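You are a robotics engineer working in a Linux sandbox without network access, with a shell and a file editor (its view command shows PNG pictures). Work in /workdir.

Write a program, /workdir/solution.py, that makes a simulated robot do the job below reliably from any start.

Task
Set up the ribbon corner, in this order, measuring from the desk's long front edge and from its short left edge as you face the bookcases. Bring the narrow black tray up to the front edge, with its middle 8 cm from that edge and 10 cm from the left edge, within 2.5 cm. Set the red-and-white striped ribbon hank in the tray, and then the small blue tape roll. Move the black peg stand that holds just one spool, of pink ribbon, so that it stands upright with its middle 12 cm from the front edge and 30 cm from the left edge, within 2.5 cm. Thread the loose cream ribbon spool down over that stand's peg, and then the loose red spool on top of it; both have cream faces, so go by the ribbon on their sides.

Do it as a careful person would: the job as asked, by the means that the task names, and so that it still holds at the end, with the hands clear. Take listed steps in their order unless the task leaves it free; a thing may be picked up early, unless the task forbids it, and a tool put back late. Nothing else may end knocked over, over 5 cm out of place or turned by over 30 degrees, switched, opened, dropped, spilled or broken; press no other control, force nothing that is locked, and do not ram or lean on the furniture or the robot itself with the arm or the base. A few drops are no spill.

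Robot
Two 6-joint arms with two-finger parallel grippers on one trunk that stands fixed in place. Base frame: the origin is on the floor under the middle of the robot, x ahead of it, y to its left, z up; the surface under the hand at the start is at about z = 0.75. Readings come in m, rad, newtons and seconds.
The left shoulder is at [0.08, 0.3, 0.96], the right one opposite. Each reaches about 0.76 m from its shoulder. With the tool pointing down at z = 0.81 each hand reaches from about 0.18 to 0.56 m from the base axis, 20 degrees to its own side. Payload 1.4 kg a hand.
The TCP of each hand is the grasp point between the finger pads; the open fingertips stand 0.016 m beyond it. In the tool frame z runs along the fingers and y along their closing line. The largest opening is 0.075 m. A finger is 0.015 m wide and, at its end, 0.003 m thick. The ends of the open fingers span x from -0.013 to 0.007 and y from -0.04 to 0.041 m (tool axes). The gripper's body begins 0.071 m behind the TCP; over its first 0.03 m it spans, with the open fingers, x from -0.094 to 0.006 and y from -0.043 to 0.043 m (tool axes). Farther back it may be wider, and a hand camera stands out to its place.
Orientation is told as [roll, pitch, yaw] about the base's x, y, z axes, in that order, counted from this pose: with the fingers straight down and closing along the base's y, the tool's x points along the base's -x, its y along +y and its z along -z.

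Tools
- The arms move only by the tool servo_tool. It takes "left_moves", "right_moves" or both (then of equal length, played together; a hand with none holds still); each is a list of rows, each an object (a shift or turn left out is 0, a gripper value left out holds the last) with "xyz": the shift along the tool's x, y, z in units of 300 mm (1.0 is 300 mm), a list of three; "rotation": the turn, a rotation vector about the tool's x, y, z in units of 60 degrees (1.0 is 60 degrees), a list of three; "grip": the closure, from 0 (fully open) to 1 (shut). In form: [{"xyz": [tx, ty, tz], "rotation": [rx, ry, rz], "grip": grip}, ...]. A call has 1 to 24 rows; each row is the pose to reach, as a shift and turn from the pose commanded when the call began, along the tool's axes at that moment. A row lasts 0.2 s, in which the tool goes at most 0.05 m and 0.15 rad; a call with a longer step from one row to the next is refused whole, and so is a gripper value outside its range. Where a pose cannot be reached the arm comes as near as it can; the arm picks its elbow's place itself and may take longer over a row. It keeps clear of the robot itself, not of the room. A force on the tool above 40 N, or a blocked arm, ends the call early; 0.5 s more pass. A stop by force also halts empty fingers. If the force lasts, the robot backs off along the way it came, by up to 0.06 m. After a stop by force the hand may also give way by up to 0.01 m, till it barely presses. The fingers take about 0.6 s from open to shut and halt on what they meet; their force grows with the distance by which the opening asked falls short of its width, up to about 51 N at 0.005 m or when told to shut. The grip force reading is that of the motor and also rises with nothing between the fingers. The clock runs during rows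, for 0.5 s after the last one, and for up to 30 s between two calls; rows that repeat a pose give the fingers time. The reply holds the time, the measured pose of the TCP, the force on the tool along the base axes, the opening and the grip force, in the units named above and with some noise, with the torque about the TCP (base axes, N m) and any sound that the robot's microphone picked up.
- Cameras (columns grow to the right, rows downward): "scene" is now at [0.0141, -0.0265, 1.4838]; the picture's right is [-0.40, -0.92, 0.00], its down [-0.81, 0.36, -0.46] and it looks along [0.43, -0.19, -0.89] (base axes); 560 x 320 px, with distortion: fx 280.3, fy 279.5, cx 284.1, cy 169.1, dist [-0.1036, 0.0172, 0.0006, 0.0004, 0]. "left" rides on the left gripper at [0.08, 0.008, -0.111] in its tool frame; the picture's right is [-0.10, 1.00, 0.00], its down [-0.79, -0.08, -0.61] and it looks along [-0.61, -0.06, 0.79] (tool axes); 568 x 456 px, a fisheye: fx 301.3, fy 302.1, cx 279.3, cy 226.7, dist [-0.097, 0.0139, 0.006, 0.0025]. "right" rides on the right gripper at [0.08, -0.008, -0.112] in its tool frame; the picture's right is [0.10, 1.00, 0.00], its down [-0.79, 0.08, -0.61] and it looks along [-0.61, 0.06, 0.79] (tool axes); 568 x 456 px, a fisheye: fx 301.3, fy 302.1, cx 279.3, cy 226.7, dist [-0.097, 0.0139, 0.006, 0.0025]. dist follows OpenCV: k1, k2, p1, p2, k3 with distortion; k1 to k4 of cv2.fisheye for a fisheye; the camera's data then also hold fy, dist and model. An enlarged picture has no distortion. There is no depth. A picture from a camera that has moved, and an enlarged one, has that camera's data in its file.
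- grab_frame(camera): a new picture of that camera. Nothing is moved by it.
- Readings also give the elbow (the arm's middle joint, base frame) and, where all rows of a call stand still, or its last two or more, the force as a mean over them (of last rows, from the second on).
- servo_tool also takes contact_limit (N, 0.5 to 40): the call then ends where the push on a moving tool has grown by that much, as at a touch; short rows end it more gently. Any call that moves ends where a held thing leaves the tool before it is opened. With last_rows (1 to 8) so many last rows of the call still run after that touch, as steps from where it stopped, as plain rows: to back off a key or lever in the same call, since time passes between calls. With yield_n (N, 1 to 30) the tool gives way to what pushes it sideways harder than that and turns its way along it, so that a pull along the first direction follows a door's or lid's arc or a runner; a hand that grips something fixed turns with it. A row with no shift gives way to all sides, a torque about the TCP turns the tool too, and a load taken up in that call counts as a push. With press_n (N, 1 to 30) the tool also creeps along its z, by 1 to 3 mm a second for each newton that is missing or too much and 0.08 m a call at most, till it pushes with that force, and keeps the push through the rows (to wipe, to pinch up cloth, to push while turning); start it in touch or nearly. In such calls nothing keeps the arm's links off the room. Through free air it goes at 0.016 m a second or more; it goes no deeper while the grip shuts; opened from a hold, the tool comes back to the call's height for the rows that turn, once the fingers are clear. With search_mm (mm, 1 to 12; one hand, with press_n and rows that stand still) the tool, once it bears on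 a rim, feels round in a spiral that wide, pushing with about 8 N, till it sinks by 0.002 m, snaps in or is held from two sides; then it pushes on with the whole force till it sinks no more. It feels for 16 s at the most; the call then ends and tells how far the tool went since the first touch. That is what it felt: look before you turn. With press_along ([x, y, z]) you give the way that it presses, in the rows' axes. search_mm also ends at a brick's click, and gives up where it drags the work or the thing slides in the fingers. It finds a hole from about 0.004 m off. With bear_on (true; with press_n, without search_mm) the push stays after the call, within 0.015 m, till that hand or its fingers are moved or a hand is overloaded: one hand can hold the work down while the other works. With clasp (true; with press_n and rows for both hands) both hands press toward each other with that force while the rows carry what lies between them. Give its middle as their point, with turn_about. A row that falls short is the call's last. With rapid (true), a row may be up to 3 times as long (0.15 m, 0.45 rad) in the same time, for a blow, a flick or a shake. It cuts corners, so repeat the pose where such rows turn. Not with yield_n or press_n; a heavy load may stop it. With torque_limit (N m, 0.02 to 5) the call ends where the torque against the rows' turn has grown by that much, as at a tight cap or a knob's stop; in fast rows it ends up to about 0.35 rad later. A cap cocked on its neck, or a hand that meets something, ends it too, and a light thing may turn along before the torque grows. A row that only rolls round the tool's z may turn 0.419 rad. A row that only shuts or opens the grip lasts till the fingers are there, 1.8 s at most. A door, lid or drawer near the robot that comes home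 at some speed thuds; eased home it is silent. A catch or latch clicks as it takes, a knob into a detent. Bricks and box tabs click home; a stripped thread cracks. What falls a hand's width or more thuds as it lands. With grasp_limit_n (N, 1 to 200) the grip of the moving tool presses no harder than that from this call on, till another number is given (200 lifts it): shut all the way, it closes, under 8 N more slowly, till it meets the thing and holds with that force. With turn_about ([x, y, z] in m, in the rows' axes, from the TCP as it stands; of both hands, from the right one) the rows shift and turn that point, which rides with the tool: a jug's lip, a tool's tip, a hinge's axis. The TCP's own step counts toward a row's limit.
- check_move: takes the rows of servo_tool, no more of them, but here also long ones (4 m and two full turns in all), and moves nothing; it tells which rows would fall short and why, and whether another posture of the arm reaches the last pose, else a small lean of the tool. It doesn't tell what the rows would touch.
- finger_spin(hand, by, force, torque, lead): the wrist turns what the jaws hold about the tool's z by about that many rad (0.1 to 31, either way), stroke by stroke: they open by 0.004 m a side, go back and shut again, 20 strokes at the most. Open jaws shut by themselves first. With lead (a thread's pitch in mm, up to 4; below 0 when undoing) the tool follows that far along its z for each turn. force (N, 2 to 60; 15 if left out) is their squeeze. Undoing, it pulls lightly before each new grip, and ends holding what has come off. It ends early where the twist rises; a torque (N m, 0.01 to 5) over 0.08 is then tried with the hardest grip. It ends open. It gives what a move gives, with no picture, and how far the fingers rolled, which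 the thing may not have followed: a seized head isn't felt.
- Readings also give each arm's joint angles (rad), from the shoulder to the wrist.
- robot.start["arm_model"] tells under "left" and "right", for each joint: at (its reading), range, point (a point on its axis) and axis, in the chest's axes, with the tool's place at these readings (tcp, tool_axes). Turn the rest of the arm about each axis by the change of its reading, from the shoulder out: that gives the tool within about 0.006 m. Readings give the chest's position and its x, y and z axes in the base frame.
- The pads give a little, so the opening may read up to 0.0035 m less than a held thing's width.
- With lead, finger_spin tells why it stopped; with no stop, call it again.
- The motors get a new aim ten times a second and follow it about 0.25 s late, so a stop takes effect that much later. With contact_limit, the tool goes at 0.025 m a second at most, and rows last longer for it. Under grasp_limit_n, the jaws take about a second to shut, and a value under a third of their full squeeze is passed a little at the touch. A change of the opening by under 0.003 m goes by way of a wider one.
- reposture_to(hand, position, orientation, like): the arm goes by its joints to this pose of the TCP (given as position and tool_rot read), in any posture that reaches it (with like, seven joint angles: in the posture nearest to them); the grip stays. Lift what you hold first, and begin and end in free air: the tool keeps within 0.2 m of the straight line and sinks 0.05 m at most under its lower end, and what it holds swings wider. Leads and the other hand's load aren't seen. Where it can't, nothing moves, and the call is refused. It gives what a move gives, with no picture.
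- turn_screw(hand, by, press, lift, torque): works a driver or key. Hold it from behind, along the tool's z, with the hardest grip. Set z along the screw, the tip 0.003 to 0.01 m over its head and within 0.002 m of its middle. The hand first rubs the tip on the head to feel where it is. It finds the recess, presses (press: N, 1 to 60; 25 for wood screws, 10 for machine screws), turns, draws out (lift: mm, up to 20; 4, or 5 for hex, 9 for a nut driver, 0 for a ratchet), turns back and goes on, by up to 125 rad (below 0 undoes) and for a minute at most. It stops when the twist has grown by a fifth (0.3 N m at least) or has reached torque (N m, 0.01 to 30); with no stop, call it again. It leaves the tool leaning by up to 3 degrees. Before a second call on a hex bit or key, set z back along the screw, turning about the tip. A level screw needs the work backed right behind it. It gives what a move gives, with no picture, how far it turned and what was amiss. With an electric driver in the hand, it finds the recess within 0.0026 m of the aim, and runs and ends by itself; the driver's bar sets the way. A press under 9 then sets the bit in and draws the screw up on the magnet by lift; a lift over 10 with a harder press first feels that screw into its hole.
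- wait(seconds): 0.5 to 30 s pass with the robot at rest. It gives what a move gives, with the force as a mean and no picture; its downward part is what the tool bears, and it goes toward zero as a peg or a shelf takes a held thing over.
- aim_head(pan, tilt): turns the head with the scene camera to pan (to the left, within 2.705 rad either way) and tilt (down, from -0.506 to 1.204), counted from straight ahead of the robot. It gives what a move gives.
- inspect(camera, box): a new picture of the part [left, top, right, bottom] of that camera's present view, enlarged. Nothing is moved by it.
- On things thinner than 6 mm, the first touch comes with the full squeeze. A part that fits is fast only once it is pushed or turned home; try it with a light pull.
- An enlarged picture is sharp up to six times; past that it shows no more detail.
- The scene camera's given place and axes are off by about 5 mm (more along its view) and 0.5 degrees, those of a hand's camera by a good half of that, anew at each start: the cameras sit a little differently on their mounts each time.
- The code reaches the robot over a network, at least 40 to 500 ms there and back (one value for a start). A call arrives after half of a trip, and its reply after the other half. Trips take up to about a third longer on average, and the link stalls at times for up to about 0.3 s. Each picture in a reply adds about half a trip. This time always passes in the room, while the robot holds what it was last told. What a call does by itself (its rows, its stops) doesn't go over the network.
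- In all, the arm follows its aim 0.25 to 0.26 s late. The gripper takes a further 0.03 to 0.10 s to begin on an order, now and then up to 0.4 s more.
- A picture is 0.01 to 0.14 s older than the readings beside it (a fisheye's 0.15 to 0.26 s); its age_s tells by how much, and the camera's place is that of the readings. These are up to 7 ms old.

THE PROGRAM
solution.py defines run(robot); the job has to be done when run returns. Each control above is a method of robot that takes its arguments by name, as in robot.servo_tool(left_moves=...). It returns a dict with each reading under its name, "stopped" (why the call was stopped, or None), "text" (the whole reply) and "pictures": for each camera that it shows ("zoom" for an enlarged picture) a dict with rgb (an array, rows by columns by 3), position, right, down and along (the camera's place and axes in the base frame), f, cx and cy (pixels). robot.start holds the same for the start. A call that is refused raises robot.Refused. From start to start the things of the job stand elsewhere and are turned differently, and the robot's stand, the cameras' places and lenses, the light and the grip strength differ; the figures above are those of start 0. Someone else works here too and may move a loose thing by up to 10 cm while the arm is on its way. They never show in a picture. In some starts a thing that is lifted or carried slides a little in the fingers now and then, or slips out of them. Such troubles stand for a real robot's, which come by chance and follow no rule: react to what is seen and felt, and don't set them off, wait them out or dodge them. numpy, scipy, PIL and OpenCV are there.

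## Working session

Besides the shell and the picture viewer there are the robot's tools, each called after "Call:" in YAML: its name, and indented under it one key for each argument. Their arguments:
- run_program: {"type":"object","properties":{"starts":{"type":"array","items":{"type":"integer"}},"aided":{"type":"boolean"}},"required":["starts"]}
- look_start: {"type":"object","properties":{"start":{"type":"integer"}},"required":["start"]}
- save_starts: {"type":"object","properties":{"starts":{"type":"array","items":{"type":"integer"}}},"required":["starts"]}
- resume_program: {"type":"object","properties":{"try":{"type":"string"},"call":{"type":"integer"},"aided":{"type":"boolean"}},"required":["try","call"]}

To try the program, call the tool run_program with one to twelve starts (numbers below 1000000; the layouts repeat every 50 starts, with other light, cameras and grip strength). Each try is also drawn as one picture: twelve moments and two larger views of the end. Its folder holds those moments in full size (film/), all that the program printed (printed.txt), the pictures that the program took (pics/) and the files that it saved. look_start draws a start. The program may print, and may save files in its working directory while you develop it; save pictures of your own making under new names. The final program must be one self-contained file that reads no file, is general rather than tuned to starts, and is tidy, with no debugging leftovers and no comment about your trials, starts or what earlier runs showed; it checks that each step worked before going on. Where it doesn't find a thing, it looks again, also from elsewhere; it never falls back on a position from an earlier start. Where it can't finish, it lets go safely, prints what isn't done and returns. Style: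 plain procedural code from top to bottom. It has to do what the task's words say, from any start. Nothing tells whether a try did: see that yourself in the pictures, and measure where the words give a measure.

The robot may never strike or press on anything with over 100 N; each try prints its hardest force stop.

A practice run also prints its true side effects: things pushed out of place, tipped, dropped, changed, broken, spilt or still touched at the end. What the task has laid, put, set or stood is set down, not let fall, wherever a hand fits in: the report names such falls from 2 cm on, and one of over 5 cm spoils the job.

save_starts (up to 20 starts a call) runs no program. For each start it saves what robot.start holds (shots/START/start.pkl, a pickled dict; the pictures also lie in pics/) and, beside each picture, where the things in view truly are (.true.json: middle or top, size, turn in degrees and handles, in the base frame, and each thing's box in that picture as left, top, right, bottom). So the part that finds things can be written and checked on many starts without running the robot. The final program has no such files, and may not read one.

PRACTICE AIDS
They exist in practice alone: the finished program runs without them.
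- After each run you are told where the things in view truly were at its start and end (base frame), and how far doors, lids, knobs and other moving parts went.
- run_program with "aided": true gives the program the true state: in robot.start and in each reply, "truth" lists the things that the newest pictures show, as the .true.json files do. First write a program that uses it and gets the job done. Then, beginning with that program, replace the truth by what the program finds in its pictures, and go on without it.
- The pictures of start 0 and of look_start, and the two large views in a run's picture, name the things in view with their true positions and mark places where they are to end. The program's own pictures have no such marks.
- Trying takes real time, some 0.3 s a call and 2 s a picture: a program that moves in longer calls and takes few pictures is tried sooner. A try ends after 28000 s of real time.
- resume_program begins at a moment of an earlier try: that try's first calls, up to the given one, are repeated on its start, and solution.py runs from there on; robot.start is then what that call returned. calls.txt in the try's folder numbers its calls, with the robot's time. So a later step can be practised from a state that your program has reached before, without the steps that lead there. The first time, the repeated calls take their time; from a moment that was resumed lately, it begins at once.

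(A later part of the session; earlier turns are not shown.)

View /workdir/view/a.png

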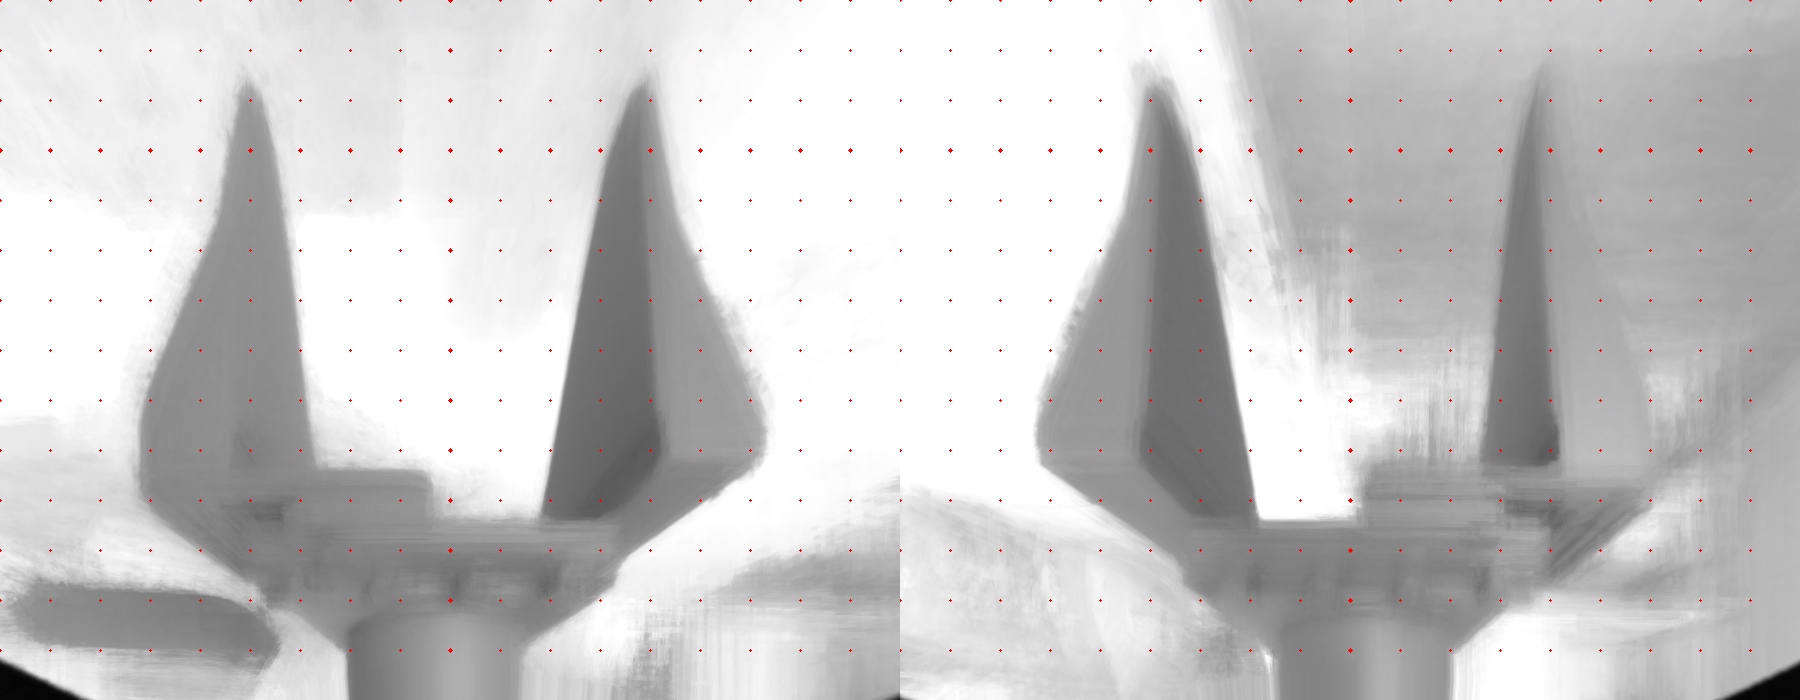

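```bash
cd /workdir; ls; ls dev; cat dev/p1_geom.py
```

```text
dev
pics
runs
shots
solution.py
start0
view
base.py
exp1.py
exp2.py
p1_geom.py
p2_fit.py
p3_find.py
t1.py
t2.py
t3.py
t4.py
t5.py
t6.py
tools.py
v1.py
v2.py
"""Sets up the ribbon corner: tray, hank, tape roll, peg stand and two spools."""
import cv2
import numpy as np
from scipy.spatial.transform import Rotation

UP = np.array([0.0, 0.0, 1.0])
TOOL_DOWN = np.diag([-1.0, 1.0, -1.0])
DESK_Z = 0.75

# Sizes of the things, in metres.
TRAY_SIZE = np.array([0.0557, 0.135, 0.0165])
TRAY_FLOOR, TRAY_WALL, TRAY_DIVIDER = 0.004, 0.003, 0.0225
HANK_SIZE = np.array([0.047, 0.027, 0.015])
HANK_ROUNDING, STRIPE_WIDTH, STRIPE_START, STRIPE_SLANT = 0.0042, 0.00618, -0.0191, 0.21
ROLL_RADIUS, ROLL_BORE, ROLL_HEIGHT = 0.0175, 0.0119, 0.0158
SPOOL_RADIUS, SPOOL_BORE, SPOOL_HEIGHT, RIBBON_RADIUS = 0.034, 0.0054, 0.023, 0.032
PEG_RADIUS, STAND_HEIGHT, STAND_FOOT = 0.004, 0.14, 0.008
TRAY_CORNER, TRAY_UNDER, TRAY_LIP = 0.008, 0.0045, 0.0008


# ---------------------------------------------------------------- geometry

def norm(v):
    return np.linalg.norm(v, axis=-1)


def unit(v):
    return v / np.maximum(norm(v), 1e-12)[..., None]


def turn(vector):
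    return Rotation.from_rotvec(vector).as_matrix()


def turn_vector(matrix):
    return Rotation.from_matrix(matrix).as_rotvec()


def turn_onto(a, b):
    """The shortest rotation that takes direction a to direction b."""
    axis = np.cross(a, b)
    return turn(unit(axis) * np.arctan2(norm(axis), a @ b))


def angle_between(a, b):
    return np.arctan2(norm(np.cross(a, b)), a @ b)


def frame(rotation, position):
    result = np.eye(4)
    result[:3, :3], result[:3, 3] = rotation, position
    return result


def upright(position, yaw=0.0):
    return frame(turn(UP * yaw), position)


def shifted(pose, shift):
    return frame(pose[:3, :3], pose[:3, 3] + shift)


def inverse(pose):
    return frame(pose[:3, :3].T, -pose[:3, :3].T @ pose[:3, 3])


def apply(pose, points):
    return np.asarray(points) @ pose[:3, :3].T + pose[:3, 3]


def ring(radius, z, count=48):
    a = (np.arange(count) + 0.5) * 2 * np.pi / count
    return np.column_stack([radius * np.cos(a), radius * np.sin(a), np.full(count, z)])


def rounded_outline(half_x, half_y, radius, z):
    circle = ring(radius, z, 24)
    return circle + np.sign(circle) * [half_x - radius, half_y - radius, 0]


# ---------------------------------------------------------------- cameras

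def camera_axes(view):
    return np.array([view["right"], view["down"], view["along"]])


def project(view, points):
    local = (np.asarray(points, float) - view["position"]) @ camera_axes(view).T
    x, y, z = local[..., 0], local[..., 1], local[..., 2]
    if view.get("model") == "fisheye":
        off_axis = np.maximum(np.hypot(x, y), 1e-12)
        a = np.arctan2(off_axis, z)
        gain = a * np.polyval([*view["dist"][::-1], 1.0], a * a) / off_axis
        x, y = x * gain, y * gain
    else:
        x, y = x / np.maximum(z, 1e-3), y / np.maximum(z, 1e-3)
        if view.get("model") == "radial":
            k1, k2, p1, p2, k3 = view["dist"]
            r2 = x * x + y * y
            gain = np.polyval([k3, k2, k1, 1.0], r2)
            x, y = (x * gain + 2 * p1 * x * y + p2 * (r2 + 2 * x * x),
                    y * gain + p1 * (r2 + 2 * y * y) + 2 * p2 * x * y)
    return np.stack([view["f"] * x + view["cx"], view.get("fy", view["f"]) * y + view["cy"]], -1)


def sight_line(view, pixel):
    """The direction in which a pixel looks."""
    matrix = np.array([[view["f"], 0, view["cx"]], [0, view.get("fy", view["f"]), view["cy"]], [0, 0, 1.0]])
    pixel = np.array([[pixel]], float)
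    if view.get("model") == "fisheye":
        xy = cv2.fisheye.undistortPoints(pixel, matrix, np.array(view["dist"], float))
    else:
        xy = cv2.undistortPoints(pixel, matrix, np.array(view.get("dist", np.zeros(5)), float))
    return unit(np.append(xy.ravel(), 1.0) @ camera_axes(view))


def point_at_height(view, pixel, z):
    ray = sight_line(view, pixel)
    return view["position"] + ray * (z - view["position"][2]) / min(ray[2], -1e-3)


def sample(image, pixels):
    pixels = np.asarray(pixels, np.float32)
    grid = pixels.reshape(pixels.shape[0], -1, 2)
    values = cv2.remap(image, grid[..., 0], grid[..., 1], cv2.INTER_LINEAR, borderMode=cv2.BORDER_REPLICATE)
    return values.reshape(pixels.shape[:-1] + image.shape[2:])


def in_picture(view, pixels, border=2):
    height, width = view["rgb"].shape[:2]
    return np.all((pixels >= border) & (pixels <= [width - 1 - border, height - 1 - border]), axis=-1)
```

```bash
cd /workdir; cat dev/p2_fit.py
```

```text
# ---------------------------------------------------------------- shapes and their edges

DARK, RED, BLUE, CREAM = range(4)


def prepared(picture):
    """The picture with its colours measured against the white desk, as four layers."""
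    view = dict(picture)
    rgb = cv2.GaussianBlur(picture["rgb"].astype(np.float32), (0, 0), 0.7)
    thinned = rgb[::4, ::4].reshape(-1, 3)
    light = thinned.mean(1)
    bright = thinned[light >= 0.6 * np.percentile(light, 90)]
    tint = bright / np.maximum(bright.mean(1, keepdims=True), 1.0)
    plain = norm(tint - np.median(tint, axis=0))
    view["white"] = np.maximum(np.median(bright[plain <= np.median(plain)], axis=0), 1.0)
    r, g, b = np.moveaxis(rgb / view["white"], -1, 0)
    view["light"] = ((r + g + b) / 3).astype(np.float32)
    view["layers"] = np.stack([1 - view["light"], r - g, b - r, r - (g + b) / 2], -1).astype(np.float32)
    view["hidden"] = np.zeros(r.shape, np.uint8)
    return view


def edge_rows(points, outward, along, layer):
    """One row for each edge point: its place, the way out of the coloured side, the edge's run."""
    return np.column_stack([points, outward, along, np.full(len(points), layer)])


def silhouette(vertices, eye, spacing, layer):
    """The outline of a convex body as seen from the eye."""
    ahead = unit(vertices.mean(0) - eye)
    rays = (vertices - eye) @ turn_onto(UP, ahead)
    flat = rays[:, :2] / np.maximum(rays[:, 2:], 1e-3)
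    loop = vertices[cv2.convexHull((flat * 1000).astype(np.float32), returnPoints=False).ravel()]
    runs = np.roll(loop, -1, axis=0) - loop
    lengths = norm(np.cross(runs, ahead))
    ends = np.cumsum(lengths)
    stations = np.arange(spacing / 2, ends[-1], spacing)
    which = np.searchsorted(ends, stations)
    points = loop[which] + runs[which] * (1 - (ends[which] - stations) / lengths[which])[:, None]
    return edge_rows(points, points - vertices.mean(0), unit(runs[which]), layer)


def circle_edges(radius, z, count, layer, sense=1.0):
    points = ring(radius, z, count)
    radial = points * [1, 1, 0] / radius
    return edge_rows(points, sense * radial, np.cross(UP, radial), layer)


def tray_edges(eye):
    half = TRAY_SIZE / 2
    levels = [(-half[2], TRAY_UNDER), (0.3 * TRAY_UNDER - half[2], 0.3 * TRAY_UNDER), (TRAY_UNDER - half[2], 0.0),
              (half[2] - TRAY_LIP, 0.0), (half[2], TRAY_LIP)]
    body = [rounded_outline(half[0] - inset, half[1] - inset, TRAY_CORNER - inset, z) for z, inset in levels]
    return silhouette(np.vstack(body), eye, 0.003, DARK)


def roll_edges(eye):
    top = ROLL_HEIGHT / 2 * (1 if eye[2] > 0 else -1)
    body = np.vstack([ring(ROLL_RADIUS, top), ring(ROLL_RADIUS, -top)])
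    return np.vstack([silhouette(body, eye, 0.0015, BLUE), circle_edges(ROLL_BORE, top, 40, BLUE, -1.0)])


def hank_edges(eye):
    core = HANK_SIZE / 2 - HANK_ROUNDING
    ball = np.vstack([ring(np.cos(a), np.sin(a), 16) for a in np.radians(np.arange(-75, 76, 30))])
    outline = silhouette(np.sign(ball) * core + ball * HANK_ROUNDING, eye, 0.001, RED)
    band = (outline[:, 0] - STRIPE_SLANT * outline[:, 1] - STRIPE_START) / STRIPE_WIDTH
    rows = [outline[(np.abs(band % 2 - 0.5) < 0.35) & (band > 0) | (band > 6.2)]]
    girth = [(y, s * HANK_SIZE[2] / 2, 0, s) for y in np.linspace(-core[1], core[1], 7) for s in (-1, 1)]
    girth += [(s * HANK_SIZE[1] / 2, z, s, 0) for z in np.linspace(-core[2], core[2], 3) for s in (-1, 1)]
    y, z, normal_y, normal_z = np.array(girth).T
    normals = np.column_stack([0 * y, normal_y, normal_z])
    for index in range(7):
        points = np.column_stack([STRIPE_START + index * STRIPE_WIDTH + STRIPE_SLANT * y, y, z])
        outward = np.tile([1.0 if index % 2 else -1.0, 0, 0], (len(y), 1))
        along = unit(np.cross(normals, [1.0, -STRIPE_SLANT, 0]))
        seen = (np.sum(normals * unit(eye - points), 1) > 0.25) & (np.abs(points[:, 0]) < core[0] + 0.001)
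        rows.append(edge_rows(points, outward, along, RED)[seen])
    return np.vstack(rows)


def spool_edges(eye):
    top = SPOOL_HEIGHT / 2 * (1 if eye[2] > 0 else -1)
    return np.vstack([circle_edges(SPOOL_RADIUS, top, 96, CREAM), circle_edges(SPOOL_BORE, top, 24, DARK)])


def peg_edges(eye):
    across = unit(np.cross(UP, eye))
    heights = np.linspace(0.045, STAND_HEIGHT - 0.004, 24)
    rows = [edge_rows(heights[:, None] * UP + s * PEG_RADIUS * across, np.tile(s * across, (24, 1)),
                      np.tile(UP, (24, 1)), DARK) for s in (-1, 1)]
    tip = circle_edges(PEG_RADIUS, STAND_HEIGHT, 24, DARK)
    beyond = -1.0 if eye[2] > STAND_HEIGHT else 1.0
    return np.vstack(rows + [tip[beyond * (tip[:, 3:6] @ unit(eye * [1, 1, 0])) > 0.3]])


def stand_edges(eye):
    face = circle_edges(SPOOL_RADIUS, STAND_FOOT + SPOOL_HEIGHT, 72, CREAM)
    foot = circle_edges(SPOOL_RADIUS, 0.0, 72, DARK)
    return np.vstack([peg_edges(eye), face, foot[np.sum(foot[:, 3:6] * unit(eye - foot[:, :3]), 1) > 0.2]])


# ---------------------------------------------------------------- fitting a shape to a picture

def edges_in_view(view, shape, pose):
    """The shape's visible edge points: places, pixels, outward normals in the picture, layers."""
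    rows = shape(apply(inverse(pose), view["position"]))
    points = apply(pose, rows[:, :3])
    pixels = project(view, points)
    outward = project(view, points + 1e-4 * unit(rows[:, 3:6]) @ pose[:3, :3].T) - pixels
    along = unit(project(view, points + 1e-4 * rows[:, 6:9] @ pose[:3, :3].T) - pixels)
    normals = along[:, ::-1] * [1, -1]
    normals *= np.sign(np.sum(normals * outward, 1, keepdims=True))
    seen = in_picture(view, pixels)
    index = np.round(pixels[seen]).astype(int)
    seen[seen] = view["hidden"][index[:, 1], index[:, 0]] == 0
    return points[seen], pixels[seen], normals[seen], rows[seen, 9].astype(int)


def edge_strength(fall, layers):
    """How well a fall in the four layers suits each point's kind of edge; 1 is a clear edge."""
    kind = layers.reshape((-1,) + (1,) * (fall.ndim - 2))
    faint = np.hypot(fall[..., DARK] / 0.012, fall[..., CREAM] / 0.006)
    return np.select([kind == DARK, kind == RED, kind == BLUE],
                     [fall[..., DARK] / 0.04, fall[..., RED] / 0.035, fall[..., BLUE] / 0.025], faint)


def measure_edges(view, pixels, normals, layers, reach):
    """For each edge point the distance to the picture's edge along its normal, and that edge's strength."""
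    steps = np.arange(-np.ceil(reach) - 1.5, np.ceil(reach) + 1.6, 0.5)
    along = normals[:, ::-1] * [1, -1]
    spots = pixels[:, None] + steps[None, :, None] * normals[:, None]
    profile = np.mean([sample(view["layers"], spots + s * along[:, None]) for s in (-1.0, 0.0, 1.0)], axis=0)
    strength = edge_strength((profile[:, :-4] - profile[:, 4:]) / 2, layers)
    steps = steps[3:-3]
    middle = strength[:, 1:-1]
    peaks = np.where((middle >= strength[:, :-2]) & (middle > strength[:, 2:]), np.maximum(middle, 0), 0)
    best = np.argmax(np.sqrt(peaks) * np.exp(-0.7 * (steps / reach) ** 2), axis=1)
    rows = np.arange(len(best))
    before, peak, after = (strength[rows, best + k] for k in range(3))
    fine = np.clip(0.5 * (before - after) / np.minimum(before - 2 * peak + after, -1e-6), -1, 1)
    return steps[best] + 0.5 * fine, peaks[rows, best]


def pixels_per_metre(view, point):
    across = unit(np.cross(point - view["position"], view["down"]))
    return norm(project(view, point + 1e-3 * across) - project(view, point)) / 1e-3


def fit(view, shape, guess, reach=0.004, tilt=0.08, height=0.02, depth=0.05):
    """Moves a shape until its edges lie on the picture's.

    Tilt, height and depth say how far it may stray from the guess. Returns the pose, the share of
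    the shape's edges that the picture confirms, and the pose's covariance (turn, then shift).
    """
    pose = guess
    scale = pixels_per_metre(view, guess[:3, 3])
    ray = unit(guess[:3, 3] - view["position"])
    prior = np.diag([tilt, tilt, 0.3, 0.1, 0.1, height]) ** 2
    prior = np.linalg.inv(prior)
    prior[3:, 3:] += np.outer(ray, ray) / depth ** 2
    share, covariance = 0.0, np.linalg.inv(prior)
    for span in np.maximum(reach * scale * np.array([1, 1, 0.7, 0.5, 0.3, 0.2, 0.1, 0.1]), 2.0):
        points, pixels, normals, layers = edges_in_view(view, shape, pose)
        if len(points) < 12:
            return pose, 0.0, covariance
        gap, strength = measure_edges(view, pixels, normals, layers, span)
        trust = np.clip(strength - 0.3, 0, 1)
        lever = points - pose[:3, 3]
        motions = [np.cross(axis, lever) for axis in np.eye(3)] + list(np.eye(3))
        slopes = np.column_stack([np.sum((project(view, points + 1e-5 * m) - pixels) * normals, 1) / 1e-5
                                  for m in motions])
        strayed = np.concatenate([turn_vector(pose[:3, :3] @ guess[:3, :3].T), pose[:3, 3] - guess[:3, 3]])
        step = np.zeros(6)
        for width in np.geomspace(span, max(0.2 * span, 0.5), 5):
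            weight = trust / (1 + ((gap - slopes @ step) / width) ** 2) ** 2
            covariance = np.linalg.inv(slopes.T @ (slopes * weight[:, None]) + prior)
            step = covariance @ (slopes.T @ (weight * gap) - prior @ strayed)
        pose = frame(turn(step[:3]) @ pose[:3, :3], pose[:3, 3] + step[3:])
        close = np.abs(gap - slopes @ step) < max(0.7, 0.00035 * scale)
        share = np.mean(close & (strength > 0.6))
    return pose, share, covariance


def slide_to_match(view, shape, guesses, reach):
    """Tries each guess at every shift across the line of sight and returns the best match."""
    centre = guesses[0][:3, 3]
    scale = pixels_per_metre(view, centre)
    shrink = min(1.0, 1000.0 / scale)
    small = cv2.resize(view["layers"], None, fx=shrink, fy=shrink, interpolation=cv2.INTER_AREA)
    small = cv2.GaussianBlur(small, (0, 0), 0.8)
    span = int(reach * scale * shrink) + 1
    falls = [np.pad(-np.gradient(small, axis=axis), ((span, span + 1), (span, span + 1), (0, 0))) for axis in (1, 0)]
    best_score, best = -1.0, guesses[0]
    for guess in guesses:
        _, pixels, normals, layers = edges_in_view(view, shape, guess)
        if len(pixels) < 12:
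            continue
        corners = np.round((pixels + 0.5) * shrink - 0.5).astype(int)
        score = np.zeros((2 * span + 1, 2 * span + 1), np.float32)
        for (u, v), normal, layer in zip(corners, normals, layers):
            window = (slice(v, v + 2 * span + 1), slice(u, u + 2 * span + 1))
            fall = normal[0] * falls[0][window] + normal[1] * falls[1][window]
            score += np.tanh(np.maximum(edge_strength(fall[None], layer[None])[0], 0) / 2) * (0.4 if layer == CREAM else 1)
        score /= len(pixels)
        if score.max() > best_score:
            shift = (np.array(np.unravel_index(np.argmax(score), score.shape))[::-1] - span) / shrink
            ray = sight_line(view, project(view, guess[:3, 3]) + shift)
            before = guess[:3, 3] - view["position"]
            best_score, best = score.max(), frame(guess[:3, :3], view["position"] + ray * norm(before))
    return best
```

```bash
cd /workdir; cat dev/p3_find.py; cat dev/tools.py; cat dev/base.py
```

```text
# ---------------------------------------------------------------- finding things in a picture

SHAPES = {"tray": tray_edges, "hank": hank_edges, "roll": roll_edges, "spool": spool_edges, "stand": stand_edges}
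REST_HEIGHT = {"tray": TRAY_SIZE[2] / 2, "hank": HANK_SIZE[2] / 2, "roll": ROLL_HEIGHT / 2,
               "spool": SPOOL_HEIGHT / 2, "stand": 0.0}
GOOD_SHARE = {"tray": 0.6, "hank": 0.55, "roll": 0.6, "spool": 0.6, "stand": 0.6}


def kind_of(name):
    return name.split()[-1]


def likeness(view, kind, spots):
    """How much the picture looks as if such a thing stood at each of these spots."""
    def layer(which, offsets):
        pixels = project(view, spots[:, None] + offsets)
        usable = in_picture(view, pixels) & (sample(view["hidden"], pixels) == 0)
        return sample(view["layers"], pixels)[..., which] * usable

    if kind == "tray":
        return np.clip(layer(DARK, np.vstack([ring(0.01, 0.0, 4), ring(0.022, 0.0, 8)])) - 0.55, 0, 0.2).mean(1)
    if kind == "roll":
        return np.clip(layer(BLUE, ring(0.015, ROLL_HEIGHT / 2, 12)), 0, 0.25).mean(1)
    if kind == "hank":
        red = np.clip(layer(RED, np.vstack([ring(r, HANK_SIZE[2] / 2, 9) for r in (0.005, 0.012)])), 0, 0.4)
        return red.mean(1) * red.std(1) * 4
    if kind == "spool":
        top = SPOOL_HEIGHT / 2
        return layer(DARK, ring(0.002, top, 4)).mean(1) - np.sort(layer(DARK, ring(0.014, top, 10)), 1)[:, -2]
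    heights = np.linspace(0.045, 0.13, 7)[:, None] * UP
    across = 0.011 * unit(np.cross(UP, view["position"] - spots))[:, None]
    beside = np.maximum(layer(DARK, heights + across), layer(DARK, heights - across))
    foot = layer(DARK, ring(0.02, STAND_FOOT + SPOOL_HEIGHT, 8))
    tip = layer(DARK, np.array([[0, 0, STAND_HEIGHT + 0.02]]))[:, 0]
    return np.clip(layer(DARK, heights) - beside, 0, 0.5).mean(1) - 0.3 * np.clip(np.median(foot, 1), 0, 1) - 0.05 * tip


def rest_poses(kind, spot):
    """The ways in which such a thing may lie at a spot."""
    if kind == "tray":
        return [[upright(spot, yaw) for yaw in np.radians(np.arange(-90, 90, 7.5))]]
    if kind == "hank":
        return [[upright(spot, yaw) @ frame(turn([flip, 0, 0]), 0) for yaw in np.radians(np.arange(start, start + 180, 12))]
                for flip in (0, np.pi) for start in (0, 180)]
    return [[upright(spot)]]


def search(view, kind, low, high, tilt=0.05, height=0.005, count=4):
    """Things of a kind that rest on the desk between two corners, as (share, pose, covariance), best first."""
    xs, ys = (np.arange(low[i], high[i], 0.004) for i in (0, 1))
    grid = np.stack([*np.meshgrid(xs, ys, indexing="ij"), np.full((len(xs), len(ys)), DESK_Z + REST_HEIGHT[kind])], -1)
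    spots = grid.reshape(-1, 3)
    scores = np.concatenate([likeness(view, kind, part) for part in np.array_split(spots, len(spots) // 20000 + 1)])
    if kind in ("tray", "hank", "roll"):
        scores = cv2.GaussianBlur(scores.reshape(len(xs), len(ys)), (0, 0), 5 if kind == "tray" else 1.5).ravel()
    found = []
    for _ in range(count):
        spot = spots[np.argmax(scores)]
        if scores.max() < 0.03:
            break
        scores[norm(spots - spot) < (0.06 if kind == "tray" else 0.03)] = 0
        tries = []
        for guesses in rest_poses(kind, spot):
            guess = slide_to_match(view, SHAPES[kind], guesses, 0.045 if kind == "tray" else 0.014)
            guess[:3, 3] = point_at_height(view, project(view, guess[:3, 3]), spot[2])
            pose, share, covariance = fit(view, SHAPES[kind], guess, 0.005, tilt, height)
            tries.append((share, pose, covariance))
        best = max(tries, key=lambda result: result[0])
        if best[0] > GOOD_SHARE[kind] and all(norm(best[1][:3, 3] - other[1][:3, 3]) > 0.02 for other in found):
            found.append(best)
    return sorted(found, key=lambda result: -result[0])


def ribbon_redness(view, pose):
    """How red the side of a spool is against its face, or None if the side doesn't show."""
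    eye = apply(inverse(pose), view["position"])
    top = SPOOL_HEIGHT / 2 * np.sign(eye[2])
    side = np.vstack([ring(RIBBON_RADIUS, z * top) for z in (-0.6, -0.3, 0.0, 0.3)])
    crossing = side + (eye - side) * ((top - side[:, 2]) / (eye[2] - side[:, 2]))[:, None]
    facing = np.sum(unit(side * [1, 1, 0]) * (eye - side), 1) > 0
    pixels = project(view, apply(pose, side[facing & (norm(crossing[:, :2]) > SPOOL_RADIUS + 0.0015)]))
    if len(pixels) < 10 or not in_picture(view, pixels).all():
        return None
    rgb = view["rgb"].astype(np.float32)
    ribbon = np.median(sample(rgb, pixels), axis=0) + 1
    face = np.median(sample(rgb, project(view, apply(pose, ring(0.02, top)))), axis=0) + 1
    return np.log(ribbon[0] / ribbon[1]) - np.log(face[0] / face[1])


def best_edge(view, start, run, inward, offsets, angles):
    """Searches for a straight border of the white desk top; returns a point on it and its direction."""
    best = (-np.inf, start, run)
    for angle in angles:
        direction, across = turn(UP * angle) @ unit(run), turn(UP * angle) @ inward
        stations = np.linspace(0, norm(run), 50)[:, None] * direction
        pixels = project(view, start + offsets[:, None, None] * across + stations)
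        light = np.where(in_picture(view, pixels), sample(view["light"], pixels), np.nan)
        step = max(1, round(0.004 / (offsets[1] - offsets[0])))
        rise = np.nan_to_num(np.minimum(light[2 * step:], 1.0) - light[:-2 * step])
        score = np.mean(np.sort(rise, 1)[:, 8:-12], 1) * np.median(np.nan_to_num(light[2 * step:]), 1).clip(0, 0.7)
        if score.max() > best[0]:
            best = (score.max(), start + offsets[np.argmax(score) + step] * across, direction)
    return best


def find_desk(view):
    """The desk's frame: origin at the front left corner, x away from the front edge, y to the left."""
    x, y = np.eye(3)[:2]
    angles = np.radians(np.arange(-12, 12.1, 0.4))
    front_score, front, along_front = best_edge(view, np.array([0.0, -0.2, DESK_Z]), 0.35 * y, x,
                                                np.arange(0.12, 0.5, 0.001), angles)
    back = np.cross(along_front, UP)
    left_score, left, _ = best_edge(view, front + 0.02 * back, 0.4 * back, -along_front,
                                    np.arange(-0.7, -0.2, 0.001), np.radians(np.arange(-2, 2.1, 0.25)))
    if min(front_score, left_score) < 0.03:
        return None
    return frame(np.column_stack([back, along_front, UP]), left - 0.02 * back)


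import pickle, glob, json, time, sys
def draw(view, items, scale=1.0, gamma=1.0):
    im = view['rgb'][...,::-1].copy()
    if gamma != 1: im = (255*(im/255.)**gamma).astype(np.uint8)
    im = cv2.resize(im, None, fx=scale, fy=scale, interpolation=cv2.INTER_CUBIC)
    for shape, pose, *col in items:
        pts, px, n, l = edges_in_view(view, shape, pose)
        for u in px:
            cv2.circle(im, tuple(np.round(((u+0.5)*scale-0.5)*16).astype(int)), 16, col[0] if col else (0,255,0), -1, cv2.LINE_AA, 4)
    return im
def sheet(ims, cols, size=None, name='view/a.png'):
    if size: ims = [cv2.resize(i, (size, int(size*i.shape[0]/i.shape[1])), interpolation=cv2.INTER_AREA) for i in ims]
    h = max(i.shape[0] for i in ims); w = max(i.shape[1] for i in ims)
    out = np.zeros((h*((len(ims)+cols-1)//cols), w*cols, 3), np.uint8)
    for k, i in enumerate(ims): out[k//cols*h:k//cols*h+i.shape[0], k%cols*w:k%cols*w+i.shape[1]] = i
    cv2.imwrite(name, out)
def label(im, text, y=14):
    cv2.putText(im, text, (3,y), cv2.FONT_HERSHEY_SIMPLEX, 0.5, (0,0,0), 3, cv2.LINE_AA)
    cv2.putText(im, text, (3,y), cv2.FONT_HERSHEY_SIMPLEX, 0.5, (0,255,255), 1, cv2.LINE_AA)
    return im
def load_pic(path):
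    d = json.load(open(path.replace('.png','.json')))
    d = {k:(np.array(v) if isinstance(v,list) else v) for k,v in d.items()}
    d['rgb'] = cv2.imread(path)[...,::-1].copy()
    return d
np.set_printoptions(precision=4, suppress=True, linewidth=170)
def world_shape(things, centre):
    items=[]
    for t in things:
        if 'centre' not in t: continue
        c=np.array(t['centre'],float); y=np.radians(t.get('yaw',0))
        if t['name']=='ribbon tray': items.append((tray_edges,upright([*c[:2],0.75825],y)))
        if t['name']=='washi tape roll': items.append((roll_edges,upright([*c[:2],0.7579])))
        if t['name']=='striped ribbon hank': items.append((hank_edges,upright([*c[:2],0.7575],y)))
        if t['name']=='ribbon spool' and c[2]<0.765: items.append((spool_edges,upright([*c[:2],0.7615])))
        if t['name']=='tall ribbon stand': items.append((stand_edges,upright([*c[:2],0.75])))
    def shape(eye):
        out=[]
        for s,p in items:
            p=shifted(p,-centre); r=s(apply(inverse(p),eye)).copy()
            r[:,:3]=apply(p,r[:,:3]); r[:,3:6]=r[:,3:6]@p[:3,:3].T; r[:,6:9]=r[:,6:9]@p[:3,:3].T
            out.append(r)
        return np.vstack(out)
    return shape,items
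def fk_chain(m,q):
    Tm=np.eye(4); pts=[]; axs=[]
    for i in range(7):
        a=np.array(m['axis'][i]); p=np.array(m['point'][i])+[0,0,0.96]
        pts.append(apply(Tm,p)); axs.append(Tm[:3,:3]@a)
        Rr=turn(a*(q[i]-m['at'][i])); Tm=Tm@frame(Rr,p-Rr@p)
    return np.array(pts),np.array(axs),Tm@frame(np.array(m['tool_axes']).T,np.array(m['tcp'])+[0,0,0.96])
import numpy as np, cv2, pickle, time
from scipy.spatial.transform import Rotation as Rot
DOWN = np.diag([-1., 1., -1.])
S = {}
def rv(v): return Rot.from_rotvec(v).as_matrix()
def pose(side, r=None):
    r = r or S['r']
    return np.array(r[side+'_position']), Rot.from_euler('xyz', r[side+'_tool_rot']).as_matrix() @ DOWN
def ori(yaw=0, pitch=0):
    "pitch>0: fingers swing toward tool -x (forward at yaw 0)"
    return rv([0,0,np.radians(yaw)]) @ rv([0,-np.radians(pitch),0]) @ DOWN
def servo(side, rows, **kw):
    r = S['robot'].servo_tool(**{side+'_moves': rows}, **kw); S['r'] = r
    if r['stopped']: print('STOPPED', r['stopped'])
    return r
def go(side, p, R=None, grip=None, step=0.04, hold=1, **kw):
    while True:
        p0, R0 = pose(side)
        if R is None: R = R0
        d = R0.T @ (np.array(p)-p0); w = Rot.from_matrix(R0.T @ R).as_rotvec()
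        n = max(1, int(np.ceil(max(np.linalg.norm(d)/step, np.linalg.norm(w)/0.14))))
        m = min(n, 24-hold)
        rows = [dict(xyz=list(d*(i+1)/n/0.3), rotation=list(w*(i+1)/n/(np.pi/3))) for i in range(m)]
        rows += [dict(rows[-1]) for _ in range(hold)]
        if grip is not None:
            for x in rows: x['grip'] = grip
        r = servo(side, rows, **kw)
        if m == n or r['stopped']: return r
def nudge(side, d, hold=1, **kw):
    p0, R0 = pose(side)
    return servo(side, [dict(xyz=list(R0.T @ np.array(d)/0.3))]*(1+hold), **kw)
def cam_axes(c): return np.array([c['right'], c['down'], c['along']])
def project(c, P):
    X = (np.asarray(P, float) - c['position']) @ cam_axes(c).T
    x, y = X[...,0]/X[...,2], X[...,1]/X[...,2]
    m = c.get('model')
    if m == 'fisheye':
        rr = np.hypot(X[...,0], X[...,1]); t = np.arctan2(rr, X[...,2]); k = c['dist']
        td = t*(1+k[0]*t**2+k[1]*t**4+k[2]*t**6+k[3]*t**8)
        x, y = X[...,0]*td/np.maximum(rr,1e-12), X[...,1]*td/np.maximum(rr,1e-12)
    elif m == 'radial':
        k1,k2,p1,p2,k3 = c['dist']; r2 = x*x+y*y; g = 1+k1*r2+k2*r2**2+k3*r2**3
        x, y = x*g+2*p1*x*y+p2*(r2+2*x*x), y*g+p1*(r2+2*y*y)+2*p2*x*y
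    return np.stack([c['f']*x+c['cx'], c.get('fy', c['f'])*y+c['cy']], -1)
def zoom(cam, full, P, half):
    h, w = full['rgb'].shape[:2]
    u = np.clip(project(full, P), half, [w-half[0], h-half[1]])
    return S['robot'].inspect(camera=cam, box=[int(u[0]-half[0]), int(u[1]-half[1]), int(u[0]+half[0]), int(u[1]+half[1])])['pictures']['zoom']
def grab(cam): return S['robot'].grab_frame(camera=cam)['pictures'][cam]
def truth(name, r=None):
    return [t for t in (r or S['r'])['truth'] if t['name']==name and 'centre' in t]
```

View /workdir/start0/pics/000_scene.png

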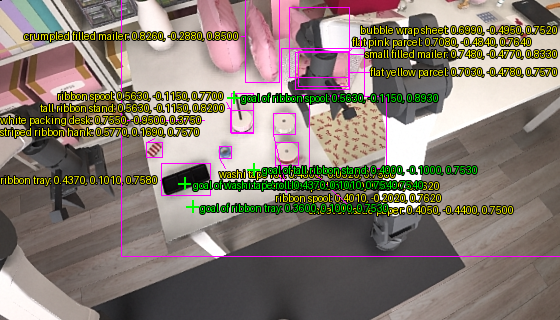

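```bash
cd /workdir; cat dev/t4.py; cat dev/t5.py; cat dev/t6.py; cat dev/exp2.py; ls runs; cat shots/0/pics/000_scene.true.json | head -c 3000
```

```text
for f in ('p1_geom','p2_fit','p3_find','tools'): exec(open(f'dev/{f}.py').read())
NM={'tray':'ribbon tray','hank':'striped ribbon hank','roll':'washi tape roll','spool':'ribbon spool','stand':'tall ribbon stand'}
for i in range(40):
    d=pickle.load(open(f'shots/{i}/start.pkl','rb')); T=json.load(open(f'shots/{i}/pics/000_scene.true.json'))['things']
    t0=time.time(); v=prepared(d['pictures']['scene']); D=find_desk(v)
    g=lambda n:[x for x in T if x['name']==n and 'centre' in x]
    dk=g('white packing desk')[0]; c=np.array([dk['centre'][0]-0.475,dk['centre'][1]+1.15])
    if D is None: print(i,'no desk'); continue
    s=f"{i:2d} desk {np.round((D[:2,3]-c)*1e3)} {np.degrees(turn_vector(D[:3,:3])[2]):.1f}"
    for k in NM:
        F=search(v,k,D[:2,3]+[0,-0.6],D[:2,3]+[0.52,0.0],tilt=0.01,height=0.002)
        s+=f' |{k}'
        for sh,p,cv in F:
            tt=min(g(NM[k]),key=lambda x:norm(p[:2,3]-x['centre'][:2]))
            e=(apply(inverse(D),p[:3,3])[:2]-(tt['centre'][:2]-c))*1e3
            s+=f' {sh:.2f}({e[0]:.0f},{e[1]:.0f})'
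            if k in('hank','tray'): s+='%.0f'%((np.degrees(np.arctan2(p[1,0],p[0,0]))-tt['yaw']+180)%360-180)
            if k=='spool': r=ribbon_redness(v,p); s+='r%.2f'%(r if r is not None else 9)
    print(s,'%.1fs'%(time.time()-t0))
for f in ('p1_geom','p2_fit','p3_find','tools'): exec(open(f'dev/{f}.py').read())
ims=[]
for i in (1,11,13,14,25,35):
    d=pickle.load(open(f'shots/{i}/start.pkl','rb')); v=d['pictures']['scene']
    X,Y=np.meshgrid(np.arange(0.7,0.05,-0.002),np.arange(0.5,-0.5,-0.002),indexing='ij')
    im=sample(v['rgb'],project(v,np.stack([X,Y,0*X+0.75],-1)))[...,::-1].copy()
    ims.append(label(im,str(i)))
sheet(ims,3)
for f in ('p1_geom','p2_fit','p3_find','tools'): exec(open(f'dev/{f}.py').read())
ims=[]
for side in ('right','left'):
    acc=[]
    for i in range(40):
        d=pickle.load(open(f'shots/{i}/start.pkl','rb')); v=prepared(d['pictures'][side])
        Tt=frame(Rotation.from_euler('xyz',d[side+'_tool_rot']).as_matrix()@TOOL_DOWN,d[side+'_position'])
        Z,Y=np.meshgrid(np.arange(0.03,-0.11,-0.0002),np.arange(-0.09,0.09,0.0002),indexing='ij')
        acc.append(sample(v['light'],project(v,apply(Tt,np.stack([0*Y+0.006,Y,Z],-1)))))
        if i<2: print(side,apply(inverse(Tt),v['position']),camera_axes(v)@Tt[:3,:3])
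    m=np.median(acc,0); im=cv2.cvtColor((255*np.clip(m,0,1)**0.6).astype(np.uint8),cv2.COLOR_GRAY2BGR)
    for k in range(0,900,50):
        for j in range(0,700,50): cv2.circle(im,(k,j),2 if (k==450 or j==150) else 1,(0,0,255),-1)
    ims.append(im)
    if side=='right':
        for z in np.arange(0.018,-0.06,-0.004):
            row=m[int(round((0.03-z)/0.0002))]; dk=row<0.62
            e=np.nonzero(np.diff(dk.astype(int)))[0]
            print('%.3f'%z,(-0.09+(e+0.5)*0.0002).round(4))
sheet(ims,2)
def run(robot):
    S['robot']=robot; S['r']=robot.start
    log=[]
    T=robot.start['truth']
    g=lambda n:[np.array(t['centre']) for t in T if t['name']==n and 'centre' in t]
    def shot(side,name,P,half):
        full=grab(side); z=zoom(side,full,P,(half,half))
        log.append((name,side,S['r'],full,z))
    tray,hank,roll=g('ribbon tray')[0],g('striped ribbon hank')[0],g('washi tape roll')[0]
    for name,P,half,views in [('tray',tray,150,[(0,0,[0.05,0,0.04]),(0,40,[0.0,0,0.04]),(-90,0,[0,-0.04,0.04]),(-90,35,[0,0,0.04])]),
                              ('hank',hank,65,[(0,0,[0.03,0,0.03]),(0,40,[0.0,0,0.02]),(-90,0,[0,-0.04,0.03]),(-90,40,[0,0,0.02]),(60,20,[0,0,0.025])]),
                              ('roll',roll,60,[(0,0,[0.03,0,0.03]),(-20,40,[0.0,0,0.02])])]:
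        for yaw,pitch,off in views:
            go('left',pose('left')[0]*[1,1,0]+[0,0,0.86])
            go('left',P+off+[0,0,0.06],ori(yaw,pitch)); go('left',P+off,ori(yaw,pitch)); go('left',P+off,ori(yaw,pitch))
            shot('left',name,P,half)
    go('left',pose('left')[0]*[1,1,0]+[0,0,0.9]); go('left',[0.35,0.35,0.9],ori(0,0))
    sp=sorted(g('ribbon spool'),key=lambda p:p[0]+10*(p[2]>0.765))
    for name,P,half,views in [('red',sp[0],110,[(0,0,[0.0,0,0.05]),(0,35,[0.0,0,0.04]),(-90,-28,[0,0,0.05])]),
                              ('cream',sp[1],110,[(0,0,[-0.0,0,0.05]),(-90,-28,[0,0,0.05])])]:
        for yaw,pitch,off in views:
            go('right',pose('right')[0]*[1,1,0]+[0,0,0.95])
            go('right',P+off+[0,0,0.12],ori(yaw,pitch)); go('right',P+off,ori(yaw,pitch)); go('right',P+off,ori(yaw,pitch))
            shot('right',name,P,half)
    pickle.dump((T,log),open('log.pkl','wb'))
002_start7
004_start0
005_start0
006_start19
007_start19
{"time_s": 0.0, "things": [{"name": "ribbon tray", "centre": [0.437, 0.101, 0.758], "size": [0.056, 0.135, 0.017], "yaw": 0.0, "tilt": 0, "foot_top_z": [0.75, 0.767], "box": [161, 163, 210, 195]}, {"name": "white packing desk", "centre": [0.755, -0.95, 0.375], "size": [2.3, 0.95, 0.75], "yaw": -90.0, "tilt": 0, "foot_top_z": [0.0, 0.75], "box": [121, -11, 588, 256]}, {"name": "striped ribbon hank", "centre": [0.577, 0.169, 0.757], "size": [0.047, 0.027, 0.015], "yaw": 132.0, "tilt": 0, "foot_top_z": [0.75, 0.765], "box": [146, 142, 162, 157]}, {"name": "ribbon tray", "top": [0.437, 0.101, 0.754], "size": [0.05, 0.129], "yaw": 0.0}, {"name": "washi tape roll", "centre": [0.48, -0.032, 0.758], "size": [0.035, 0.035, 0.016], "yaw": 129.0, "tilt": 0, "foot_top_z": [0.75, 0.766], "box": [219, 146, 231, 158]}, {"name": "tall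 ribbon stand", "centre": [0.563, -0.115, 0.82], "size": [0.068, 0.068, 0.14], "yaw": -112.0, "tilt": 0, "foot_top_z": [0.75, 0.89], "box": [231, 93, 253, 133]}, {"name": "ribbon spool", "centre": [0.507, -0.239, 0.762], "size": [0.068, 0.068, 0.023], "yaw": -133.0, "tilt": 0, "foot_top_z": [0.75, 0.773], "box": [273, 113, 295, 134]}, {"name": "ribbon spool", "centre": [0.401, -0.202, 0.762], "size": [0.068, 0.068, 0.023], "yaw": 84.0, "tilt": 0, "foot_top_z": [0.75, 0.773], "box": [275, 142, 298, 165]}, {"name": "sheet of tissue paper", "centre": [0.405, -0.44, 0.75], "corners": [[0.505, -0.565, 0.75], [0.505, -0.315, 0.75], [0.305, -0.315, 0.75], [0.305, -0.565, 0.75]], "top_z": 0.75, "own_corners": [[0.305, -0.315, 0.75], [0.305, -0.565, 0.75], [0.505, -0.565, 0.75], [0.505, -0.315, 0.75]], "lies_open": 1.0, "box": [309, 96, 386, 168]}, {"name": "ribbon spool", "centre": [0.563, -0.115, 0.77], "size": [0.068, 0.068, 0.023], "yaw": -112.0, "tilt": 0, "foot_top_z": [0.758, 0.781], "box": [230, 110, 253, 132]}, {"name": "flat yellow parcel", "centre": [0.703, -0.478, 0.757], "size": [0.218, 0.182, 0.008], "yaw": -32.0, "tilt": 0, "foot_top_z": [0.753, 0.761], "box": [295, 52, 349, 89]}, {"name": "flat pink parcel", "centre": [0.708, -0.484, 0.764], "size": [0.223, 0.169, 0.006], "yaw": -31.0, "tilt": 0, "foot_top_z": [0.761, 0.767], "box": [298, 51, 348, 86]}, {"name": "bubble wrap sheet", "centre": [0.699, -0.495, 0.752], "size": [0.37, 0.319, 0.003], "yaw": -90.0, "tilt": 0, "foot_top_z": [0.75, 0.753], "box": [281, 48, 364, 95]}, {"name": "small filled mailer", "centre": [0.748, -0.477, 0.833], "size": [0.148, 0.276, 0.132], "yaw": -90.0, "tilt": 0, "foot_top_z": [0.767, 0.9], "box": [289, 7, 349, 77]}, {"name": "crumpled filled mailer", "centre": [0.826, -0.288, 0.85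], "size": [0.103, 0.271, 0.201], "yaw": -90.0, "tilt": 0, "foot_top_z": [0.75, 0.951], "box": [245, -5, 279, 82]}]}
```

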